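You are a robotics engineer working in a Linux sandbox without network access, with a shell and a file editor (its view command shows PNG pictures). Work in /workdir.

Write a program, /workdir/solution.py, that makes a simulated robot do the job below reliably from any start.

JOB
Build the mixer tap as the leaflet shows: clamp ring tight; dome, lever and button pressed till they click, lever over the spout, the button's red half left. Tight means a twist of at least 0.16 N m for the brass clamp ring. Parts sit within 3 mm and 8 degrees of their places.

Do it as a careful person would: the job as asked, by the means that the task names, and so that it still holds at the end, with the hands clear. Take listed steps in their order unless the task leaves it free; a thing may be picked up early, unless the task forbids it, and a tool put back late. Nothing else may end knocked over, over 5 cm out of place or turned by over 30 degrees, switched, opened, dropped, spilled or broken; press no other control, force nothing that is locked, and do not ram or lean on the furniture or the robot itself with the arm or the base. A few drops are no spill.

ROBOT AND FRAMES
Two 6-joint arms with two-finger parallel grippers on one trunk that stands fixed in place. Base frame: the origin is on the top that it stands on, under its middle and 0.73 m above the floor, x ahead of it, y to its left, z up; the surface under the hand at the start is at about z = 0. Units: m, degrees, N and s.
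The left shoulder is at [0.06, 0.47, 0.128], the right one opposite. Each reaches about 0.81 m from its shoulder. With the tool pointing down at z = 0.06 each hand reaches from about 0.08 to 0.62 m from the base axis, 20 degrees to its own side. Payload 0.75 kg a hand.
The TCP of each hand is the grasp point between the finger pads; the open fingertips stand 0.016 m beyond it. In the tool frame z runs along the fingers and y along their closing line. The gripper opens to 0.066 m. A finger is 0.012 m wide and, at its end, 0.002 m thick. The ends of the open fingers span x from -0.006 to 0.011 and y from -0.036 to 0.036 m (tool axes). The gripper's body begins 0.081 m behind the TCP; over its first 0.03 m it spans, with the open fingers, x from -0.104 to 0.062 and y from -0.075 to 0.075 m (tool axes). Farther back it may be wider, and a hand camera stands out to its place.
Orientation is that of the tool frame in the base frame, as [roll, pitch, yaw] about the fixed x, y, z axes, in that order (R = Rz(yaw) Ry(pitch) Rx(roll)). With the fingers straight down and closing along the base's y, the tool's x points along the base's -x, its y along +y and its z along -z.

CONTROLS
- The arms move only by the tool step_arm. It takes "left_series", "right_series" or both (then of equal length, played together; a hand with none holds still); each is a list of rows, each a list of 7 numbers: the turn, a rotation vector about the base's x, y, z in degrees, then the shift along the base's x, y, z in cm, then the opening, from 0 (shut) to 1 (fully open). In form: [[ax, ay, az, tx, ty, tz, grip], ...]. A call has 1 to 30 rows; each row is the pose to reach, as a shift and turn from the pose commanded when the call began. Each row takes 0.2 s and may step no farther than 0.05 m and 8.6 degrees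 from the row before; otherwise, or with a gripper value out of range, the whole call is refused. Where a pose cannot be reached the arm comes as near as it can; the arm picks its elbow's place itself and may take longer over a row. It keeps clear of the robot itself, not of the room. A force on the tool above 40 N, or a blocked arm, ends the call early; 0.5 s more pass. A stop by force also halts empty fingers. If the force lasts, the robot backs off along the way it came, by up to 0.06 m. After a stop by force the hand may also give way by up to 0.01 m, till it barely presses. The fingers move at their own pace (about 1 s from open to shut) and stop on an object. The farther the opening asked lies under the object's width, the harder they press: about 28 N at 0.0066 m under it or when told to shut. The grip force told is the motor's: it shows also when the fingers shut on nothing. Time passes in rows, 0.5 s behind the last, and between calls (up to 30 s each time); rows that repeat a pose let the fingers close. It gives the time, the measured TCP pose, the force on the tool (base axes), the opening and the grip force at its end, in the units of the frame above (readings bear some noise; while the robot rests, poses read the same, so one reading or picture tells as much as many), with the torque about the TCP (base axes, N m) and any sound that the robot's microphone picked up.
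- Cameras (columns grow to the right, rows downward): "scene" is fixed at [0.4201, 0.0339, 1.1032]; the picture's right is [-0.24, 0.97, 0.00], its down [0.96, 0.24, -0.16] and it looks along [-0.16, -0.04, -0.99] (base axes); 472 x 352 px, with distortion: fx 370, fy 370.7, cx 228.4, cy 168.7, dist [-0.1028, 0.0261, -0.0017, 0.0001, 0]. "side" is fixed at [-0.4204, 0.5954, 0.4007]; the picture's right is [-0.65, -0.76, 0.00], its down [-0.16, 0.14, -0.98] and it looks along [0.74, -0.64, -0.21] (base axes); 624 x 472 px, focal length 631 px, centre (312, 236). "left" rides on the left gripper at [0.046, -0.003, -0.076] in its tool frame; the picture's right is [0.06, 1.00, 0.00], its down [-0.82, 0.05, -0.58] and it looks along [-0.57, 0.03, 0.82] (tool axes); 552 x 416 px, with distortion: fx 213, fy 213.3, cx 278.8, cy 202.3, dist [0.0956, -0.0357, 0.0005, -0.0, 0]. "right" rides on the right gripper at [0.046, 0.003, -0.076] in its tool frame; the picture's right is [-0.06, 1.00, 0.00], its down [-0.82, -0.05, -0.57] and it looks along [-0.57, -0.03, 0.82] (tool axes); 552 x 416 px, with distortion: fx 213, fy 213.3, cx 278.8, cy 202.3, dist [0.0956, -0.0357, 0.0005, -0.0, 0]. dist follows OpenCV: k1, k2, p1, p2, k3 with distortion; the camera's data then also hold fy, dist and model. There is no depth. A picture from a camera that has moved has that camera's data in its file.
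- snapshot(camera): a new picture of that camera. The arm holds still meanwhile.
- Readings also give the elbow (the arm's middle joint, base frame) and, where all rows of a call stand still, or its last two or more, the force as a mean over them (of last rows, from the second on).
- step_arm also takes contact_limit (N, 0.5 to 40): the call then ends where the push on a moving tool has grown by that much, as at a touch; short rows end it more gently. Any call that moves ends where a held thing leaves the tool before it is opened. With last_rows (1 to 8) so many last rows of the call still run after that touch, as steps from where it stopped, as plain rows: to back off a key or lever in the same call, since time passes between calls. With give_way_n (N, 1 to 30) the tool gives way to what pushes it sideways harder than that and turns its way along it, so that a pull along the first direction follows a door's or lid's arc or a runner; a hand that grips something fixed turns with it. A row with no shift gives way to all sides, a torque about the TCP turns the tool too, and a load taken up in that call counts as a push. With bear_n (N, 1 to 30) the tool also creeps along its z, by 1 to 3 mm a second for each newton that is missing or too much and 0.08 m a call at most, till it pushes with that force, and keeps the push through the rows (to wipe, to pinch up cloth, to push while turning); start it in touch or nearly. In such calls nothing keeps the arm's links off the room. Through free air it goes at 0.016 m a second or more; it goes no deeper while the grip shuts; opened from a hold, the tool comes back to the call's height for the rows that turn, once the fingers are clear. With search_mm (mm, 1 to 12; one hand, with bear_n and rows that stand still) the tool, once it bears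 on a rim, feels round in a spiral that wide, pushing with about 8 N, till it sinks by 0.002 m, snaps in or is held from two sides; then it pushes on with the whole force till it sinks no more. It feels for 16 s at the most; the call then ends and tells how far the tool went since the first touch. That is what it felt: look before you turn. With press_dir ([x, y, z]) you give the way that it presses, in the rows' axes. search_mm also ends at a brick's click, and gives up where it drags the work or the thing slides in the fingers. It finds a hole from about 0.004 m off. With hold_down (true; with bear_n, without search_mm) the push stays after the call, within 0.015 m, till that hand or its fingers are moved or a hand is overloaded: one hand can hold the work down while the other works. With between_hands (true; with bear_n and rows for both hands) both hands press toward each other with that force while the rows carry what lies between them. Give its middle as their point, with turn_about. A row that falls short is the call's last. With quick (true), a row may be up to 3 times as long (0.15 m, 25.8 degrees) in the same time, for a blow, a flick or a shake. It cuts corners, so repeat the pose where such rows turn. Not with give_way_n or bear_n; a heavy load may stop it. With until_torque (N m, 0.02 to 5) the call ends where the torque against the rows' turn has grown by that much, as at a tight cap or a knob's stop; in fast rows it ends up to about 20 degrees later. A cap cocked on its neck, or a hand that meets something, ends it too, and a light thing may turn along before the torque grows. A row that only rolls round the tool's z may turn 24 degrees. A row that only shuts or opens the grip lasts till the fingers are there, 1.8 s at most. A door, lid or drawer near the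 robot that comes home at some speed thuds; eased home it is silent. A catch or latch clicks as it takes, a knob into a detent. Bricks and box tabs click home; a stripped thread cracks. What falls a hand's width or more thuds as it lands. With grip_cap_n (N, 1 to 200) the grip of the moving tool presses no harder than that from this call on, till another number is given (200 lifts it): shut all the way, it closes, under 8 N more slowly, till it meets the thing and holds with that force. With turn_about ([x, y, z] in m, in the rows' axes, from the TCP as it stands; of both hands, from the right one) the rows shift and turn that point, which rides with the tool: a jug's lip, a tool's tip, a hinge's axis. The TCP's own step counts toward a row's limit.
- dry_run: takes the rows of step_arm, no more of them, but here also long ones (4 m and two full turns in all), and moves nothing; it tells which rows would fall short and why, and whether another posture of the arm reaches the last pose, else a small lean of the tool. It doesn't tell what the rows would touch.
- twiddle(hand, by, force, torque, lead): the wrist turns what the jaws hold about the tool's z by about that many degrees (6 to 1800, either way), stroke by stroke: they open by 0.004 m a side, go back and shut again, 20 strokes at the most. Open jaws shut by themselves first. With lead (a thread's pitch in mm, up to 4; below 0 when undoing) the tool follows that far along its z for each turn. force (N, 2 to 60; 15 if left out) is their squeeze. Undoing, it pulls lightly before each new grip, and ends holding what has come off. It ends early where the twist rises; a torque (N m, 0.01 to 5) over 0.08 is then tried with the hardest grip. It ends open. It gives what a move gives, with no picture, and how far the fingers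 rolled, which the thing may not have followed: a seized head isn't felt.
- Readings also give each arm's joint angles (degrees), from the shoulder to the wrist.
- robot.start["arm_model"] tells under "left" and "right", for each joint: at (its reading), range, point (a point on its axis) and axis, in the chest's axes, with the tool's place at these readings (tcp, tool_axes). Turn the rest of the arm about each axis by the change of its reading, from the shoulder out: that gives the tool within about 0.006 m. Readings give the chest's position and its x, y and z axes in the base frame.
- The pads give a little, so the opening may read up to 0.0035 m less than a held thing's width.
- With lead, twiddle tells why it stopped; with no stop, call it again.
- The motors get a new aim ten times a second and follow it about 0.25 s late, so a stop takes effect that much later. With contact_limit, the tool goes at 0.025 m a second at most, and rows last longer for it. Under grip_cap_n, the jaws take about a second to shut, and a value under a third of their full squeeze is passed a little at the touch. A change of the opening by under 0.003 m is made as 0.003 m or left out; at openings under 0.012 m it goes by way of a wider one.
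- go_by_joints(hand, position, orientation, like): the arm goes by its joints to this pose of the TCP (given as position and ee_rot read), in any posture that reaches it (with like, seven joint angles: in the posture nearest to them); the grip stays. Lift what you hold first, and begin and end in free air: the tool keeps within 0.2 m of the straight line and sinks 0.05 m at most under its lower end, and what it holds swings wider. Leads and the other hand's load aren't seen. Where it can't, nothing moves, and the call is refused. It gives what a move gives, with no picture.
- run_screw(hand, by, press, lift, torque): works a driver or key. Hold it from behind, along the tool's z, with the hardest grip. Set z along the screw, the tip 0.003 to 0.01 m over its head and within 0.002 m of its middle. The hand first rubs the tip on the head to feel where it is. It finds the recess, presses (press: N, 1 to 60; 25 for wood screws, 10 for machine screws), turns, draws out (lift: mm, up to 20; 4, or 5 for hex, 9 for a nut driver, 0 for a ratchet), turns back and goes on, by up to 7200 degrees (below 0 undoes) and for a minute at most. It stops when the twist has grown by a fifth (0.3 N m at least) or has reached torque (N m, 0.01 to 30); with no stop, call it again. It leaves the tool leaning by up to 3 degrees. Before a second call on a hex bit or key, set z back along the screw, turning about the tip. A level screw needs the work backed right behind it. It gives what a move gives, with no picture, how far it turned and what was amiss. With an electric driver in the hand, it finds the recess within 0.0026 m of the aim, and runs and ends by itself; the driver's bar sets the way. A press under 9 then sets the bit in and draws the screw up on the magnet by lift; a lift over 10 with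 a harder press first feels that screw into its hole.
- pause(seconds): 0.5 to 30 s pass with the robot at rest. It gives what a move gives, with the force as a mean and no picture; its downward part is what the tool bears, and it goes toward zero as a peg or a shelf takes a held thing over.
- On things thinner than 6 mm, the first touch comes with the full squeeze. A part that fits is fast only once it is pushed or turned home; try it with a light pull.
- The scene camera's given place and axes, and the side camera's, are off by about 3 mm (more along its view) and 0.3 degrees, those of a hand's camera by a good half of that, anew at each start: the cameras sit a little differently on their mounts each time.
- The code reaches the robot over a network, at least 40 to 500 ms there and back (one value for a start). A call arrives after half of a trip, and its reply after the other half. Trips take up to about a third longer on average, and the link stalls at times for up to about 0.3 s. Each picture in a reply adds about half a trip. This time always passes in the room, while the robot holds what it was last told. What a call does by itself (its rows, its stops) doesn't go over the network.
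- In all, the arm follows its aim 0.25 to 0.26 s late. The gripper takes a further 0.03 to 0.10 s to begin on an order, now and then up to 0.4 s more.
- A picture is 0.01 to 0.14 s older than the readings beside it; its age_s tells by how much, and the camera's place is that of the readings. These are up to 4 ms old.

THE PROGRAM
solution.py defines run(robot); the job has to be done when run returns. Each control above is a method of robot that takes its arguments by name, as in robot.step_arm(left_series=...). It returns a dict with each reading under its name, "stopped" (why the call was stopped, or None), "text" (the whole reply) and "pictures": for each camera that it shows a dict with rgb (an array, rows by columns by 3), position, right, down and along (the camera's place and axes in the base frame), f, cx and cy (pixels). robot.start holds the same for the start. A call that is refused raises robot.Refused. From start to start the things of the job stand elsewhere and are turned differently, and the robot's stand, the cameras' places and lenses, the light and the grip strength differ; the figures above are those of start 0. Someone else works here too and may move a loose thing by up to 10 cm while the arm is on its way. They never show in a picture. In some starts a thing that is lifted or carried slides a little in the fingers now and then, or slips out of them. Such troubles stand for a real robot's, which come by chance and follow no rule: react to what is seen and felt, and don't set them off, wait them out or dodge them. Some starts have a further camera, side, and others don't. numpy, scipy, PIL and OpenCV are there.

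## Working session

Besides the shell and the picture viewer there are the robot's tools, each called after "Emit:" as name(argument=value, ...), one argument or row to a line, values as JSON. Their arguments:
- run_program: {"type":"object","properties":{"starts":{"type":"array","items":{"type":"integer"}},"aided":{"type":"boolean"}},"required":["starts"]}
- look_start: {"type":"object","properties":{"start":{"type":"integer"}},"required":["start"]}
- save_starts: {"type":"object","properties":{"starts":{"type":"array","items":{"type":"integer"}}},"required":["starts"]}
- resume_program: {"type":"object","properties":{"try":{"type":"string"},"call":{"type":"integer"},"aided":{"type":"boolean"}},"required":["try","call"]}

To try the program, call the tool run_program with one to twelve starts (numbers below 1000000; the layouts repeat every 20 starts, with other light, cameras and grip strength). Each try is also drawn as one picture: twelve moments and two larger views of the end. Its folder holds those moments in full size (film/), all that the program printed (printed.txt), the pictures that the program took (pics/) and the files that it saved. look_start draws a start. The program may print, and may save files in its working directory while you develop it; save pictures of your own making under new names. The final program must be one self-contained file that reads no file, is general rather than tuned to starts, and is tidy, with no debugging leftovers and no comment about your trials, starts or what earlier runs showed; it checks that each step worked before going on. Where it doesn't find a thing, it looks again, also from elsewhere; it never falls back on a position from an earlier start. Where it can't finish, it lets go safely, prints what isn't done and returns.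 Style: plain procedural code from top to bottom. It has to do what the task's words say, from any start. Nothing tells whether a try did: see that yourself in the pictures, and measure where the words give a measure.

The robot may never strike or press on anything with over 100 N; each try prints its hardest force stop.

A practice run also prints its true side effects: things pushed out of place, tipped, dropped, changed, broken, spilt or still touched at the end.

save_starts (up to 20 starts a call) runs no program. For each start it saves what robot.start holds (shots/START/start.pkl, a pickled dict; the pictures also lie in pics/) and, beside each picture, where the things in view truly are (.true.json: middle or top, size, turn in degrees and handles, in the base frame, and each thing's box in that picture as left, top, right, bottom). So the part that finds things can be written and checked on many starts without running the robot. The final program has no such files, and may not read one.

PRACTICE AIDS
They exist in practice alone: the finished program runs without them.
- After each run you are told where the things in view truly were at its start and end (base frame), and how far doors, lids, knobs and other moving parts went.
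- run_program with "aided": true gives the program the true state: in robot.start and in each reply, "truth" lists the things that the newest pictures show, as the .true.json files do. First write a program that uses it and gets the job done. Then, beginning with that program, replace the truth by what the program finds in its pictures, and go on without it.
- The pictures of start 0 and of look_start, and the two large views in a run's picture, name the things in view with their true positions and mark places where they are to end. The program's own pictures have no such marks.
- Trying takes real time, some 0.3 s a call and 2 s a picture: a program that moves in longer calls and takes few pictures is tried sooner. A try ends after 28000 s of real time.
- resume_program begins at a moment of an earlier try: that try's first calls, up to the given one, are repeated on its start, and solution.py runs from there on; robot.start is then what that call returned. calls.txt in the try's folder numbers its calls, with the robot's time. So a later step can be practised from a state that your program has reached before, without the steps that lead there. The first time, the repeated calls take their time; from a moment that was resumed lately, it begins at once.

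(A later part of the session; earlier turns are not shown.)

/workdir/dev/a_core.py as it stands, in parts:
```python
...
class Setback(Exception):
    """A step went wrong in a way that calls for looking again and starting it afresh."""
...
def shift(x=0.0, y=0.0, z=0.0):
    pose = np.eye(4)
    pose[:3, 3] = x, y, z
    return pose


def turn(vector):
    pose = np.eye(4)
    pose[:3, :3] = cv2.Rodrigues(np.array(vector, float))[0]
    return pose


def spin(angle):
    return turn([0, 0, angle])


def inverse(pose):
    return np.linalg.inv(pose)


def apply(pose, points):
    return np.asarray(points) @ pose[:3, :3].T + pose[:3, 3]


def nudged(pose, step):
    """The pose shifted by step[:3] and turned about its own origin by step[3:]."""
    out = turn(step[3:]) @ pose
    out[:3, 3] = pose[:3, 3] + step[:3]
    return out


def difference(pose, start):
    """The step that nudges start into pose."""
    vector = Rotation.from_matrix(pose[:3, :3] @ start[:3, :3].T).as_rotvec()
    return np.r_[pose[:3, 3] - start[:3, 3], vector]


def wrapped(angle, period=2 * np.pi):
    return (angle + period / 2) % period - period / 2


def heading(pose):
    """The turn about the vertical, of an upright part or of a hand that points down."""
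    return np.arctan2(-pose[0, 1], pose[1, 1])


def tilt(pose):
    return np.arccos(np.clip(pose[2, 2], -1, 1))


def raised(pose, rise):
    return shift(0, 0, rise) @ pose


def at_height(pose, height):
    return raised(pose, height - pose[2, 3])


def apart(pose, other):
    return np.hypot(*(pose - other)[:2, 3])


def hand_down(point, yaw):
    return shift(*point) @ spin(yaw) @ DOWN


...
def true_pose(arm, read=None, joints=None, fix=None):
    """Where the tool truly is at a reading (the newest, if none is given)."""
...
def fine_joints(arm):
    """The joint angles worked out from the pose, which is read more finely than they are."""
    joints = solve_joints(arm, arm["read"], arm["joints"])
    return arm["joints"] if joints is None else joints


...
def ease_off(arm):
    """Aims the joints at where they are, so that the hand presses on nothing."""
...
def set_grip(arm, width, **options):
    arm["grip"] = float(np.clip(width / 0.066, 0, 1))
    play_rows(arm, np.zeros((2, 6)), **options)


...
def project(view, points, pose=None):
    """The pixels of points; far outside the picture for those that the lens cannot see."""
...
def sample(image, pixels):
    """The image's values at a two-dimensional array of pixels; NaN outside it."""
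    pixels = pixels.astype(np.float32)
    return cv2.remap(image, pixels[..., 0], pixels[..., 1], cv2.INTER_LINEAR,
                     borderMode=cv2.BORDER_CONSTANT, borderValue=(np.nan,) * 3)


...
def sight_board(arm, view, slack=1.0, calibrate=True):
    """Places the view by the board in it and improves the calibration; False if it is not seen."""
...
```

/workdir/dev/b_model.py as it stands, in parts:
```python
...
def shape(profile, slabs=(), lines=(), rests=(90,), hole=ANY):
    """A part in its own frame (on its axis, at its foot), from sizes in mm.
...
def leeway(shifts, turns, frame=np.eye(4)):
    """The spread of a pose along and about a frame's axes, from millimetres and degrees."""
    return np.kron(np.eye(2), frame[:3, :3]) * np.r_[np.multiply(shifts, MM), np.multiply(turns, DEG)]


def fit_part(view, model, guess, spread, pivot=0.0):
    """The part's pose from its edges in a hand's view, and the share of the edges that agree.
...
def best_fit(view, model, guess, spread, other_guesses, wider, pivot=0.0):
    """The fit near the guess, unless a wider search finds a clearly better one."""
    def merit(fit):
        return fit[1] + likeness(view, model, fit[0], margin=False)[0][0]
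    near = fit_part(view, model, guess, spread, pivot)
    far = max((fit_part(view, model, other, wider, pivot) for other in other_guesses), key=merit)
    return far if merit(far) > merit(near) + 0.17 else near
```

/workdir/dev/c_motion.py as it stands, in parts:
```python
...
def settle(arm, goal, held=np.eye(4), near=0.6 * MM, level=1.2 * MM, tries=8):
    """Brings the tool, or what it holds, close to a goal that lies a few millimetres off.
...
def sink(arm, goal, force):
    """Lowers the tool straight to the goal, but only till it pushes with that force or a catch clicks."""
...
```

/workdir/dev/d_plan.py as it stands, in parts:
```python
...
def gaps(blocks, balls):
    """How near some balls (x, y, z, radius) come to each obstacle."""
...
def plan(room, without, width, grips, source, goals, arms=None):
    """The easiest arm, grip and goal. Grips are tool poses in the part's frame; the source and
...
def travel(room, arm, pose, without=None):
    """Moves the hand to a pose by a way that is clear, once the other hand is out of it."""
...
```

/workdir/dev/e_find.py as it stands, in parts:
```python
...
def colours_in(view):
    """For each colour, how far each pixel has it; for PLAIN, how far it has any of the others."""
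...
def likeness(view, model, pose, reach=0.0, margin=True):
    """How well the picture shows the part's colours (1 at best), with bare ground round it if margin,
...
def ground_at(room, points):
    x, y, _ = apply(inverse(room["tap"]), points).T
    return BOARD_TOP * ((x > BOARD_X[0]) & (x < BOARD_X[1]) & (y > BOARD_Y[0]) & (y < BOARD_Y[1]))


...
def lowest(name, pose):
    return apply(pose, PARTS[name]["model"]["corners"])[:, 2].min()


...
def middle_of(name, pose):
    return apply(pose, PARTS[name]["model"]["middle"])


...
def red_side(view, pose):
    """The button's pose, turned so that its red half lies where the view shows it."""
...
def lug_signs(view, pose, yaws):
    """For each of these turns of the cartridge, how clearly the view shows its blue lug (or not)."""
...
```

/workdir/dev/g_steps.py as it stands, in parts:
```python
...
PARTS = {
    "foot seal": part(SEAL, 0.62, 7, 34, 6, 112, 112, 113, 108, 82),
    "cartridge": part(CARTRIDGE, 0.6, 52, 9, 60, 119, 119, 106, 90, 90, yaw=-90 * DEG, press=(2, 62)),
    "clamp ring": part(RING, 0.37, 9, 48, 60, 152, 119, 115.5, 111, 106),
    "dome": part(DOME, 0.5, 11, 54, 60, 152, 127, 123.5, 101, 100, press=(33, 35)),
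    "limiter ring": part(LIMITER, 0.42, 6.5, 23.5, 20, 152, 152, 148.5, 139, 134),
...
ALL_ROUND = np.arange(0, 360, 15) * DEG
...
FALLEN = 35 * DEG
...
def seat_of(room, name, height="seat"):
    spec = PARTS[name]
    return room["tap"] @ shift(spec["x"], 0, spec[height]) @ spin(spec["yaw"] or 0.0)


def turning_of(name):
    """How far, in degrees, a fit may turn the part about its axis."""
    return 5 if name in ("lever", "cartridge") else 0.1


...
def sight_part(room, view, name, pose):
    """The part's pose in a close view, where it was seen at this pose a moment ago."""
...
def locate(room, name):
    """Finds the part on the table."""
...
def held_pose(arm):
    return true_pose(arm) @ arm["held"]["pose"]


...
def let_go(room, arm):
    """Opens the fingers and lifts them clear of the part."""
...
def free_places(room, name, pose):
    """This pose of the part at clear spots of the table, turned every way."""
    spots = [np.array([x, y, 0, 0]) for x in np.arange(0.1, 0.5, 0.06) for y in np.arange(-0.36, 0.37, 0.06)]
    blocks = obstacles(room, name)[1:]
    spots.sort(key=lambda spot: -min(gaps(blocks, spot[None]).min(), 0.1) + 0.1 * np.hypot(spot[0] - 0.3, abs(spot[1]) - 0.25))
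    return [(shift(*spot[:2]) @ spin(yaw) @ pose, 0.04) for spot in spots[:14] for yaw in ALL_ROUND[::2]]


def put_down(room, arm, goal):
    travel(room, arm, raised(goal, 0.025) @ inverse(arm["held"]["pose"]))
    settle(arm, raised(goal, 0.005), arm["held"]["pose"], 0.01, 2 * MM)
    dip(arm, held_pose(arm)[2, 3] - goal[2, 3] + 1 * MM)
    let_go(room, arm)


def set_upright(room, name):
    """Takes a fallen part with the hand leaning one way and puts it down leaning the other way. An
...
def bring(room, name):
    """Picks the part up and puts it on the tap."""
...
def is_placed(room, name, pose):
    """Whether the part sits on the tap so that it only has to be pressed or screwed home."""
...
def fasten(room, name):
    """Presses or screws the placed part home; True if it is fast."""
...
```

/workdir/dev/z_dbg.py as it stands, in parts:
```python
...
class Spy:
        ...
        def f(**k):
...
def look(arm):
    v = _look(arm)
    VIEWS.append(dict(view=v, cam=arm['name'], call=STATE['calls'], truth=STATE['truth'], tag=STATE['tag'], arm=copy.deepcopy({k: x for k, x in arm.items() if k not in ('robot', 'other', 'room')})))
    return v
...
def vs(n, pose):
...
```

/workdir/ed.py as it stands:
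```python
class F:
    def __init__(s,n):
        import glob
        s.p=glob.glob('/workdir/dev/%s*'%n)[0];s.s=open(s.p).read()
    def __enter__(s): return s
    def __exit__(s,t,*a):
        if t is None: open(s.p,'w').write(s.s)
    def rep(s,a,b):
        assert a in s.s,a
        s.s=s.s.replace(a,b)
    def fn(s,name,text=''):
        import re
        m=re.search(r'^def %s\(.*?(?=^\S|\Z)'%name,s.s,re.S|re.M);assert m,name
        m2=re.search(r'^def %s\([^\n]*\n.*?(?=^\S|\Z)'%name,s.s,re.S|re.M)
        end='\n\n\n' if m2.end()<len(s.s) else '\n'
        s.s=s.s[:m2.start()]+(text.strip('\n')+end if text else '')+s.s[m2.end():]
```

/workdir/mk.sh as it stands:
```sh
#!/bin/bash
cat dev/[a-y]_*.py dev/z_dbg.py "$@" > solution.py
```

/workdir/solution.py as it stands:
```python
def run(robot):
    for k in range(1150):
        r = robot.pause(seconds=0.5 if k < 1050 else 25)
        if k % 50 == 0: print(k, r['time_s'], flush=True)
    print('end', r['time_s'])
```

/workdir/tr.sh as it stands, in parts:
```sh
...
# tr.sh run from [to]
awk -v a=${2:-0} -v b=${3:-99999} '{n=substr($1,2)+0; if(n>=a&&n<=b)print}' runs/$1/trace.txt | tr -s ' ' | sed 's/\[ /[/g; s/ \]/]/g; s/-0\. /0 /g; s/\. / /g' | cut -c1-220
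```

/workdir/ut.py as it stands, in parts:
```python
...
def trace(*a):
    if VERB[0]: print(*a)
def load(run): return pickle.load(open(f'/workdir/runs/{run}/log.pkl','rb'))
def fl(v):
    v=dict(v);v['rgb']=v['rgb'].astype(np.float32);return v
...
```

View /workdir/v/m.png

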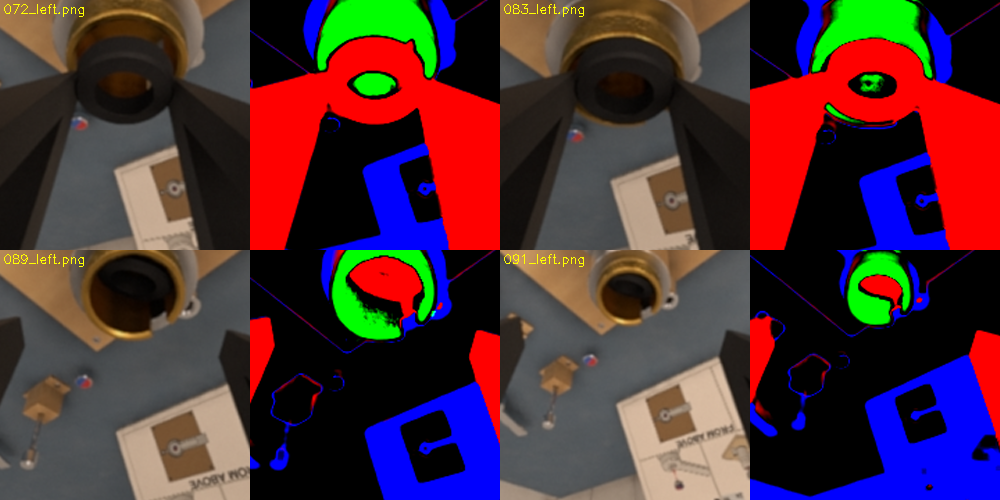

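```bash
cd /workdir && cat > t2.py <<'E'
from ed import F
with F('b_') as f:
    f.rep('''PLAIN, DARK, RED, BLUE, BRASS, GREY = range(6)   # colours; PLAIN is table or wood
ANY = 6                                           # a mirror, which may show any colour''','''PLAIN, DARK, RED, BLUE, BRASS, GREY, SHINY = range(7)   # colours; PLAIN is table or wood, SHINY grey or dark
ANY = 7                                                  # a mirror, which may show any colour''')
    f.rep('''ROD = shape([(0, 0, GREY, 0), (3, 0, ANY, 1), (3, 74, ANY, 0), (7, 77, ANY, 0), (7, 89, GREY, 1), (0, 90, GREY, 0)],
            rests=(87,))''','''ROD = shape([(0, 0, GREY, 0), (3, 0, ANY, 1), (3, 74, ANY, 0), (7, 77, ANY, 0), (7, 89, SHINY, 1), (0, 90, GREY, 0)],
            rests=(87,), fluke=0.36)''')
    f.rep("rests=(45, 90, 180))","rests=(45, 90, 180), fluke=0.4)")
    f.rep("rests=(90, -90, 146, -146, 180))","rests=(90, -90, 146, -146, 180), fluke=0.24)")
    f.rep("(6.9, 9, RED, 1)])","(6.9, 9, RED, 1)], fluke=0.32)")
    f.rep("(10.3, 8, DARK, 1)])","(10.3, 8, DARK, 1)], fluke=0.5)")
    f.rep("hole=ANY):","hole=ANY, fluke=0.16):")
    f.rep('hole: the colour seen through it."""','hole: the colour seen through it;\n    fluke: by how much a wrong fit can beat the right one."""')
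    f.rep("hole=hole,\n","hole=hole, fluke=fluke,\n")
    f.rep("merit(near) + 0.17",'merit(near) + model["fluke"]')
with F('e_') as f:
    f.rep('''        colours["wood"] =''','''        colours[SHINY] = np.maximum(colours[GREY], colours[DARK])
        colours["wood"] =''')
    f.rep("TABLE_X, TABLE_Y = (-0.25, 0.65), (-0.55, 0.55)","TABLE_X, TABLE_Y = (-0.18, 0.63), (-0.52, 0.53)")
    f.rep('''def rest_poses(''','''def on_even_ground(room, name, pose):
    corners = apply(pose, PARTS[name]["model"]["corners"])
    corners = corners[corners[:, 2] < corners[:, 2].min() + BOARD_TOP]
    clear = not room["stands"] or gaps(np.array(room["stands"]), np.c_[corners[:, :2], 0 * corners[:, :2]]).min() > 0
    return (clear or name == "waste rod") and len(set(ground_at(room, corners))) == 1 and lowest(name, pose) < 2 * BOARD_TOP


def rest_poses(''')
    f.rep('''def ground_grid(''','''def share_of(view, colour, points):
    """How much of a colour the view shows at a two-dimensional array of points."""
    return np.nan_to_num(sample(colours_in(view)[colour], project(view, points))).mean()


def ground_grid(''')
    f.rep('''            pixels = project(view, ground_grid(shift(x, y), 0.06, 0.003))
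            shown, table = (np.nan_to_num(sample(colours_in(view)[key], pixels)).mean() for key in (PLAIN, "table"))
''','''            shown, table = (share_of(view, key, ground_grid(shift(x, y), 0.06, 0.003)) for key in (PLAIN, "table"))
''')
with F('g_') as f:
    f.fn('look_at','''
def look_at(room, point, distance=0.12, leans=(0, 18, 35)):
    """A view of a point, from another side than the last ones, by the hand that gets there best; and that hand."""
    used = [yaw for spot, yaw in room["looks"][-3:] if np.linalg.norm(spot - point) < 0.03]
    yaws = [yaw for yaw in ALL_ROUND if all(abs(wrapped(yaw - old)) > 50 * DEG for old in used)]
    poses = [hand_down([0, 0, 0], yaw) @ turn([0, -lean * DEG, 0]) @ shift(0.3 * distance - 0.02, 0, -distance)
             for lean in leans for yaw in yaws]
    looks, room["looks"] = room["looks"], []
    arm, pose, _ = plan(room, None, 0.066, poses, (shift(*point), 0), [(shift(*point), 0)])
    room["looks"] = looks + [(point, heading(pose))]
    arm["grip"] = 1.0
    travel(room, arm, shift(*point) @ pose)
    return look(arm), arm
''')
    f.fn('refine','''
def refine(room, view, name, pose):
    """The pose of a part that rests near this pose, perhaps leaning on something; and the edges' share."""
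    model = PARTS[name]["model"]
    turning = 5 if FALLEN < tilt(pose) < np.pi - FALLEN else turning_of(name)
    others = [] if on_even_ground(room, name, pose) else [raised(pose, 0.002)]
    pose, share = best_fit(view, model, pose, leeway((2, 2, 0.3), (0.3, 0.3, turning)), others,
                           leeway((3, 3, 4), (12, 12, turning)), model["middle"][2])
    return red_side(view, pose) if name == "button" and tilt(pose) < FALLEN else pose, share
''')
    f.rep("refine(view, name, pose)","refine(room, view, name, pose)")
    f.rep('''            found.append((score + share + 0.1 * (angle == 0), pose))''','''            if share > (0.38 if angle else 0.25):
                found.append((score + share + 0.1 * (angle == 0), pose))''')
    f.fn('in_stand','''
def in_stand(room, view, pose):
    wood = share_of(view, "wood", ground_grid(at_height(pose, STAND_TOP), 0.01, 0.002))
    return wood > 0.4 and not ground_at(room, pose[:3, 3])
''')
    f.fn('find_lug','''
def find_lug(room, pose):
    """The cartridge's pose with its true turn, for which a hand goes round it till the lug shows."""
    turns = np.arange(0, 360, 3) * DEG
    signs = 0 * turns
    for _ in range(5):
        view = look_at(room, middle_of("cartridge", pose), 0.1, (18, 30))[0]
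        pose = room["places"]["cartridge"] = sight_part(room, view, "cartridge", pose)
        signs += ndimage.uniform_filter1d(lug_signs(view, pose, turns), 3, mode="wrap")
        pose = pose @ spin(turns[signs.argmax()] - heading(pose))
        rival = signs[np.abs(wrapped(turns - heading(pose))) > 35 * DEG].max()
        trace("lug", signs.max(), rival, vs("cartridge", pose))
        if signs.max() > max(0.45, rival + 0.35):
            return refine(room, view, "cartridge", pose)[0]
    raise Setback("its lug is not seen")
''')
    f.rep('''"done": [], ''','''"done": [], "looks": [], ''')
with F('b_') as f:
    f.rep("for other in other_guesses), key=merit)","for other in other_guesses), key=merit, default=near)")
with F('z_') as f:
    f.rep("VIEWS.append(dict(view=v, cam","VIEWS.append(dict(view=dict(v, rgb=v['rgb'].astype(np.uint8)), cam")
E
python3 t2.py; grep -n "look_at(" dev/g_steps.py
cat > t1.py <<'E'
from ut import *
import time
def cocked(room,view,name):
    spec,seat=PARTS[name],seat_of(room,name);model=spec['model'];tries=[]
    for lean in np.array([0,18,36])*DEG:
        for way in ALL_ROUND[::3] if lean else [0]:
            pose=nudged(at_height(seat,spec['gate'])@shift(*model['middle']),np.array([0,0,-0.5*np.sin(lean)*model['walls'][0,0],lean*np.cos(way),lean*np.sin(way),0]))@shift(*-model['middle'])
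            scores,places=likeness(view,model,pose,0.014,margin=False)
            tries.append((scores.max(),shift(*(places[scores.argmax()]-pose[:3,3]))@pose))
    out=[]
    for s,p in sorted(tries,key=lambda x:-x[0]):
        q,sh=fit_part(view,model,p,leeway((3,3,3),(9,9,turning_of(name)*2)),model['middle'][2])
        out.append((sh,likeness(view,model,q,margin=False)[0][0],s,tilt(q)/DEG/100,*(middle_of(name,q)-room['tap'][:3,3])*10))
    return np.array(sorted(out,key=lambda x:-x[0]-x[1]))*100
L=load('017_start66');V={v['call']:v for v in L['views']}
room=L['rooms']['dome'][1]
for c,names in ((321,['dome']),(238,['dome','clamp ring','limiter ring']),(188,['clamp ring','cartridge']),(123,['cartridge'])):
  for n in names:
    v=fl(V[c]['view']);sight_board(V[c]['arm'],v);v['in the way']=[(BODY,room['tap'])]
    t=time.time();print(c,n,'\n',cocked(room,v,n)[:3],time.time()-t)
E
python3 t1.py
```

```text
59:def look_at(room, point, distance=0.12, leans=(0, 18, 35)):
157:    view, spec = look_at(room, point)[0], PARTS[name]
189:            view = look_from_above(room) if spot is None else look_at(room, spot, 0.21)[0]
227:        view = look_at(room, middle_of("cartridge", pose), 0.1, (18, 30))[0]
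242:    view, arm = look_at(room, middle_of(name, resting), 0.04 + spec["model"]["middle"][2], leans=(0, -15, 15, -30))
321 dome 
 [[ 76.2  69.2  63.6  36.5  -7.6  10.9 135.5]
 [ 63.1  67.7  59.6  35.4  -9.4  10.  135.1]
 [ 58.7  67.3  53.2  34.1  -9.3  10.6 135.5]] 0.4776899814605713
238 dome 
 [[ 41.8  27.6  25.6  38.6 -10.6  -0.8 135. ]
 [ 39.2  21.2  21.4  28.1   7.9   0.  134.7]
 [ 32.3  28.1  18.9  16.1 -17.7   0.5 141.5]] 0.5055022239685059
238 clamp ring 
 [[ 82.2  67.   71.2   4.1  -0.2  -0.2 121.9]
 [ 81.6  67.2  62.6   3.9  -0.2  -0.2 121.9]
 [ 81.6  67.1  71.2   4.   -0.2  -0.2 121.9]] 0.4562568664550781
238 limiter ring 
 [[ 70.2   0.    0.   58.8 -11.4 -13.6 153.1]
 [ 27.2   0.    0.   39.8 -13.8 -11.6 151.3]
 [ 26.1   0.    0.   49.8 -16.3 -12.7 151.5]] 0.3584878444671631
188 clamp ring 
 [[ 42.9  45.3  44.3  47.4   6.1  -1.5 121.2]
 [ 41.5  35.9  44.   26.7   2.6   8.6 119.8]
 [ 41.6  32.9  31.9  47.5  -0.6  -6.8 120.2]] 0.45875120162963867
188 cartridge 
 [[ 53.7  69.3  65.1  20.4  -3.3   8.9 143.2]
 [ 53.   69.8  68.6   8.8  -6.2  12.1 149.6]
 [ 50.2  69.   70.6  14.7  -5.9  10.6 148.2]] 0.5547187328338623
123 cartridge 
 [[ 52.2   9.4  18.9  31.1  -6.3  14.8 143.5]
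 [ 48.8  11.1  19.5  30.9  -8.1  15.9 146.6]
 [ 46.7  10.9  17.4  16.   -7.1  13.3 147.2]] 0.7006173133850098
```

```bash
cd /workdir && cat > t2.py <<'E'
from ed import F
with F('g_') as f:
    f.fn('sight_on_tap','''
def perches(room, view, name):
    """Guesses at how the part may sit cocked on the tap."""
    model, gate = PARTS[name]["model"], seat_of(room, name, "gate")
    for lean in np.array([0, 18, 36]) * DEG:
        for way in ALL_ROUND[::3] if lean else [0]:
            step = [0, 0, -0.5 * np.sin(lean) * model["walls"][0, 0], lean * np.cos(way), lean * np.sin(way), 0]
            pose = nudged(gate @ shift(*model["middle"]), np.array(step)) @ shift(*-model["middle"])
            scores, places = likeness(view, model, pose, 0.014, margin=False)
            yield shift(*(places[scores.argmax()] - pose[:3, 3])) @ pose


def sight_on_tap(room, name):
    """The part's pose if it is on the tap, however badly; else None."""
    spec, seat, turning = PARTS[name], seat_of(room, name), turning_of(name)
    resting = at_height(seat, spec["release"]) if name in ("foot seal", "clamp ring") else seat
    view, arm = look_at(room, middle_of(name, resting), 0.04 + spec["model"]["middle"][2], (0, -15, 15, -30))
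    sight_board(arm, view)
    view["in the way"] = [(BODY, room["tap"])]
    straight = [at_height(seat, z) for z in np.arange(spec["seat"] + 0.003, spec["gate"] + 0.002, 0.005)]
    for guesses, enough in ((straight, 0.27), (perches(room, view, name), 0.48)):
        pose, share = best_fit(view, spec["model"], resting, leeway((0.8, 0.8, 2.5), (1, 1, turning)), guesses,
                               leeway((3, 3, 3), (8, 8, 2 * turning)), spec["model"]["middle"][2])
        pose = red_side(view, pose) if name == "button" else pose
        shown = likeness(view, spec["model"], pose, margin=False)[0][0]
        if name == "lever":
            shown -= likeness(view, LIMITER, room["places"]["limiter ring"], margin=False)[0][0]
        trace("on tap", shown, share, difference(pose, seat) / np.repeat([MM, DEG], 3), vs(name, pose))
        if share > enough and shown > enough + 0.1:
            return pose
        if name == "foot seal" and share_of(view, DARK, ground_grid(seat_of(room, name, "gate"), 0.012, 0.001)) > 0.15:
            return seat
    return None
''')
    f.rep('''        if held_pose(arm)[2, 3] < spec["inside"]:
            if name != "button":
                break
            sink(arm, raised(true_pose(arm), -0.008), 30)
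            if arm["clicks"] > clicks or held_pose(arm)[2, 3] < spec["seat"] + 0.002:
                break
        settle(arm, raised(aim, 0.002), held["pose"], 2 * MM, 2 * MM)
    else:
        raise Setback("it does not go in")
    if held_pose(arm)[2, 3] > spec["release"] + 0.004 and name != "cartridge":
        sink(arm, at_height(aim, spec["release"]) @ inverse(held["pose"]), TOUCH)
        trace("sunk", held_pose(arm)[2, 3])
    else:
        ease_off(arm)
    let_go(room, arm)
''','''        if held_pose(arm)[2, 3] < spec["inside"]:
            if name == "button":
                sink(arm, raised(true_pose(arm), -0.008), 30)
            elif name != "cartridge" and held_pose(arm)[2, 3] > spec["release"] + 0.004:
                sink(arm, at_height(aim, spec["release"]) @ inverse(held["pose"]), TOUCH)
            else:
                ease_off(arm)
            trace("sunk", held_pose(arm)[2, 3])
            if arm["clicks"] > clicks or held_pose(arm)[2, 3] < spec["release"] + (0.002 if name == "button" else 0.016):
                return let_go(room, arm)
        settle(arm, raised(aim, 0.002), held["pose"], 2 * MM, 2 * MM)
    raise Setback("it does not go in")
''')
    f.rep('''        set_grip(arm, 0, grip_cap_n=200)
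        before = fine_joints(arm)
''','''        set_grip(arm, 0, grip_cap_n=200)
        if abs(arm["width"] - PARTS["clamp ring"]["width"]) > 5 * MM:
            raise Setback("the fingers did not get round it")
        before = fine_joints(arm)
''')
    f.rep('''            goals = free_places(room, held["name"], np.eye(4))
            put_down(room, arm, plan(room, None, arm["width"] + 0.011, [inverse(held["pose"])], None, goals, [arm])[2])
''','''            put_down(room, arm, spare_place(room, arm))
''')
    f.rep('''def recover(room):''','''def spare_place(room, arm):
    """Where the held part can be put down: upright if possible, else as it hangs."""
    name, pose = arm["held"]["name"], held_pose(arm)
    hanging = shift(*-pose[:2, 3], -lowest(name, pose)) @ pose
    for rest in (np.eye(4), hanging):
        try:
            return plan(room, None, arm["width"] + 0.011, [inverse(arm["held"]["pose"])], None,
                        free_places(room, name, rest), [arm])[2]
        except Setback:
            continue
    raise Setback("there is no place to put it down")


def recover(room):''')
    f.fn('fit','''
def advance(room, name, near_tap):
    """Finds where the part is and does the next thing that it needs; True once it is fast."""
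    pose = sight_on_tap(room, name) if near_tap else None
    if pose is None:
        pose = locate(room, name)
        if name == "cartridge" and tilt(pose) < FALLEN:
            pose = find_lug(room, pose)
    room["places"][name] = pose
    if is_placed(room, name, pose):
        return fasten(room, name)
    if tilt(pose) > FALLEN and name != "waste rod":
        set_upright(room, name)
    else:
        bring(room, name)
    return False


def fit(room, name):
    """One step of the leaflet. It goes on from whatever it finds till the part is fast; False if it never is."""
    near_tap = troubled = False
    for _ in range(16):
        try:
            if troubled:
                recover(room)
            troubled = False
            if advance(room, name, near_tap and (name not in room["places"]
                                                 or apart(room["places"][name], seat_of(room, name)) < 0.06)):
                room["places"][name] = at_height(room["places"][name], PARTS[name]["seat"])
                return True
        except (Setback, room["robot"].Refused) as setback:
            print(f"{name}: {setback}")
            trace("SETBACK", name, setback)
            troubled = True
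        near_tap = True
        if room["lost"].count(name) > 1:
            break
    return False
''')
    f.rep('''    raise Setback("it is nowhere to be seen")''','''    room["lost"].append(name)
    room["found"] = []
    raise Setback("it is nowhere to be seen")''')
    f.rep('''        if pose is not None:
            room["places"][name] = pose
''','''        if pose is not None and sum(apart(pose, earlier) < 0.012 for earlier in room["found"][-4:]) < 4:
            room["found"].append(pose)
            room["places"][name] = pose
''')
    f.rep('''"""Finds the part on the table."""''','''"""Finds the part on the table, passing over what has been taken for it again and again in vain."""''')
    f.rep('''"looks": [], ''','''"looks": [], "found": [], "lost": [], ''')
    f.rep('''            if not fit(room, name):
                break
''','''            if not fit(room, name):
                recover(room)
                break
''')
with F('d_') as f:
    f.rep('''heading(source[0] @ best[1]) / DEG, ''','''source and heading(source[0] @ best[1]) / DEG, ''')
E
python3 t2.py; ./mk.sh; python3 -c "import ast;ast.parse(open('solution.py').read())"
cat > res.py <<'E'
"""res.py NNN : outcome per start from the log"""
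from ut import *
import re
for d in sorted(glob.glob('runs/%s_*'%sys.argv[1]),key=lambda s:int(s.split('start')[1])):
    T=open(d+'/trace.txt').read().split('\n')
    sb=[re.sub(r'SETBACK ','',l)[:70] for l in T if 'SETBACK' in l]
    steps=[l.split()[0] for l in T if 'STEP' in l]
    dips={};tag=''
    for l in T:
        if 'STEP' in l: tag=l.split()[2][:3]
        if '] dip' in l: dips[tag]=dips.get(tag,0)+1
    st=[float(l.split()[2]) for l in T if '] stroke' in l]
    print(d[5:],open(d+'/calls.txt').read().split('\n')[-2],'|',open(d+'/printed.txt').read().strip().split('\n')[-1][:60],'| dips',*dips.values(),'| turn',sum(st),'|',''.join(steps))
    if sb: print('    ',*sb)
E
```

```text
(no output)
```

Emit:
run_program(
  starts=[61,66,71,72],
  aided=true,
)

```text
start 61: the program ran to its end; ended at 1142 s after 706 calls; force stops 0; side effects: none; picture: runs/019_start61/film.png
truly, at the start (base frame, m): rubber foot seal middle [0.534, 0.051, 0.004], turned 113.0 degrees; tap cartridge middle [0.348, 0.382, 0.031], turned 97.0 degrees; red limiter ring middle [0.075, 0.178, 0.005], turned 116.0 degrees; pop-up waste rod middle [0.465, -0.15, 0.049], turned -90.0 degrees; brass clamp ring middle [0.298, 0.276, 0.01], turned -21.0 degrees; chrome dome middle [0.318, -0.115, 0.018], turned 9.0 degrees; tap lever middle [0.466, -0.287, 0.015], turned 71.0 degrees; hot and cold button middle [0.473, -0.094, 0.007], turned -167.0 degrees; mixer tap leaflet middle [0.68, 0.062, 0.133], turned -92.0 degrees
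truly, at the end (base frame, m): rubber foot seal middle [0.385, 0.05, 0.086], turned 108.0 degrees; tap cartridge middle [0.386, 0.05, 0.121], turned -94.0 degrees; red limiter ring middle [0.385, 0.05, 0.138], turned 127.0 degrees; pop-up waste rod middle [0.465, -0.15, 0.049], turned -90.0 degrees; brass clamp ring middle [0.385, 0.05, 0.116], turned -36.0 degrees; chrome dome middle [0.385, 0.05, 0.118], turned -20.0 degrees; tap lever middle [0.354, 0.05, 0.15], turned -90.0 degrees; hot and cold button middle [0.385, 0.05, 0.166], turned -92.0 degrees
dome: the fingers did not get round it
lever: it has moved
lever: it has moved
waste rod: no hand can get at it
waste rod: no hand can get at it
waste rod: no hand can get at it
waste rod: no hand can get at it
waste rod: no hand can get at it
waste rod: no hand can get at it
waste rod: no hand can get at it
waste rod: no hand can get at it
waste rod: no hand can get at it
waste rod: no hand can get at it
waste rod: no hand can get at it
waste rod: no hand can get at it
waste rod: no hand can get at it
waste rod: no hand can get at it
waste rod: no hand can get at it
waste rod: no hand can get at it
Not done: waste rod

start 66: the program ran to its end; ended at 3911 s after 3701 calls; force stops 5, the hardest at 42 N; side effects: none; picture: runs/019_start66/film.png
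truly, at the start (base frame, m): rubber foot seal middle [0.238, 0.424, 0.004], turned 43.0 degrees; tap cartridge middle [0.253, 0.278, 0.031], turned 7.0 degrees; red limiter ring middle [0.23, 0.216, 0.005], turned 20.0 degrees; pop-up waste rod middle [0.265, -0.15, 0.049], turned -90.0 degrees; brass clamp ring middle [0.316, 0.006, 0.01], turned -116.0 degrees; chrome dome middle [-0.082, -0.077, 0.018], turned 41.0 degrees; tap lever middle [0.204, -0.343, 0.015], turned 42.0 degrees; hot and cold button middle [0.072, -0.226, 0.007], turned -122.0 degrees; mixer tap leaflet middle [0.481, 0.087, 0.133], turned -90.0 degrees
truly, at the end (base frame, m): rubber foot seal middle [0.185, 0.05, 0.086], turned -15.0 degrees; tap cartridge middle [0.186, 0.05, 0.121], turned -86.0 degrees; red limiter ring middle [0.184, 0.049, 0.138], turned -6.0 degrees; pop-up waste rod middle [0.265, -0.15, 0.049], turned -90.0 degrees; brass clamp ring middle [0.185, 0.05, 0.116], turned -136.0 degrees; chrome dome middle [0.185, 0.05, 0.118], turned 9.0 degrees; tap lever middle [0.153, 0.049, 0.15], turned -88.0 degrees; hot and cold button middle [0.185, 0.05, 0.168], turned -96.0 degrees; mixer tap leaflet middle [0.481, 0.087, 0.133], turned -90.0 degrees
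lever: it has moved
lever: it has moved
lever: it has moved
button: it does not go in
button: it does not go in
button: stopped in row 3 (right hand): the force on the tool passed its limit at 42 N (the readings are from after the stop); the commanded pose is now the measured one
button: it does not go in
button: it does not go in
button: stopped in row 3 (right hand): the force on the tool passed its limit at 42 N (the readings are from after the stop); the commanded pose is now the measured one
button: stopped in row 3 (right hand): the force on the tool passed its limit at 40 N (the readings are from after the stop); the commanded pose is now the measured one
button: stopped in row 3 (right hand): the force on the tool passed its limit at 40 N (the readings are from after the stop); the commanded pose is now the measured one
button: it does not go in
button: it does not go in
button: it does not go in
button: it does not go in
button: stopped in row 3 (right hand): the force on the tool passed its limit at 41 N (the readings are from after the stop); the commanded pose is now the measured one
button: it does not go in
button: it does not go in
Not done: button, waste rod

start 71: the program ran to its end; ended at 991 s after 577 calls; force stops 0; side effects: none; picture: runs/019_start71/film.png
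truly, at the start (base frame, m): rubber foot seal middle [0.301, 0.142, 0.004], turned -101.0 degrees; tap cartridge middle [0.223, 0.31, 0.031], turned -111.0 degrees; red limiter ring middle [0.171, 0.204, 0.005], turned 175.0 degrees; pop-up waste rod middle [0.265, -0.15, 0.049], turned -90.0 degrees; brass clamp ring middle [0.146, 0.348, 0.01], turned -113.0 degrees; chrome dome middle [-0.069, -0.101, 0.018], turned -88.0 degrees; tap lever middle [0.185, -0.248, 0.015], turned 127.0 degrees; hot and cold button middle [0.239, -0.06, 0.007], turned -156.0 degrees; mixer tap leaflet middle [0.434, 0.054, 0.133], turned -90.0 degrees
truly, at the end (base frame, m): rubber foot seal middle [0.185, 0.05, 0.086], turned 4.0 degrees; tap cartridge middle [0.187, 0.05, 0.121], turned -88.0 degrees; red limiter ring middle [0.186, 0.05, 0.138], turned 159.0 degrees; pop-up waste rod middle [0.265, -0.15, 0.049], turned -90.0 degrees; brass clamp ring middle [0.185, 0.05, 0.116], turned -127.0 degrees; chrome dome middle [0.185, 0.05, 0.118], turned -32.0 degrees; tap lever middle [0.154, 0.05, 0.15], turned -91.0 degrees; hot and cold button middle [0.239, -0.06, 0.007], turned -156.0 degrees; mixer tap leaflet middle [0.434, 0.054, 0.133], turned -90.0 degrees
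button: no hand can set it upright
button: no hand can set it upright
button: no hand can set it upright
button: no hand can set it upright
button: no hand can set it upright
button: no hand can set it upright
button: no hand can set it upright
button: no hand can set it upright
button: no hand can set it upright
button: no hand can set it upright
button: no hand can set it upright
button: no hand can set it upright
button: no hand can set it upright
button: no hand can set it upright
button: no hand can set it upright
button: no hand can set it upright
Not done: button, waste rod

start 72: the program ran to its end; ended at 903 s after 537 calls; force stops 0; side effects: none; picture: runs/019_start72/film.png
truly, at the start (base frame, m): rubber foot seal middle [0.14, 0.31, 0.004], turned -37.0 degrees; tap cartridge middle [0.104, 0.171, 0.031], turned 163.0 degrees; red limiter ring middle [0.339, -0.05, 0.005], turned -127.0 degrees; pop-up waste rod middle [0.315, -0.2, 0.049], turned -90.0 degrees; brass clamp ring middle [0.215, 0.227, 0.01], turned 176.0 degrees; chrome dome middle [0.048, -0.184, 0.018], turned 79.0 degrees; tap lever middle [0.221, -0.41, 0.015], turned 19.0 degrees; hot and cold button middle [0.316, -0.23, 0.007], turned 8.0 degrees; mixer tap leaflet middle [0.519, 0.045, 0.133], turned -89.0 degrees
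truly, at the end (base frame, m): rubber foot seal middle [0.235, 0.0, 0.086], turned -51.0 degrees; tap cartridge middle [0.237, 0.0, 0.121], turned -91.0 degrees; pop-up waste rod middle [0.315, -0.2, 0.049], turned -90.0 degrees; brass clamp ring middle [0.235, 0.0, 0.116], turned 131.0 degrees; chrome dome middle [0.235, 0.0, 0.118], turned 49.0 degrees; tap lever middle [0.204, -0.001, 0.15], turned -89.0 degrees; hot and cold button middle [0.338, -0.244, 0.007], turned 108.0 degrees
button: stopped in row 1 (right hand): the held thing left the tool; the commanded pose is now the measured one
button: no hand can set it upright
button: no hand can set it upright
button: no hand can set it upright
button: no hand can set it upright
button: no hand can set it upright
button: no hand can set it upright
button: no hand can set it upright
button: no hand can set it upright
button: no hand can set it upright
button: no hand can set it upright
button: no hand can set it upright
button: no hand can set it upright
button: no hand can set it upright
button: no hand can set it upright
button: no hand can set it upright
Not done: button, waste rod
```

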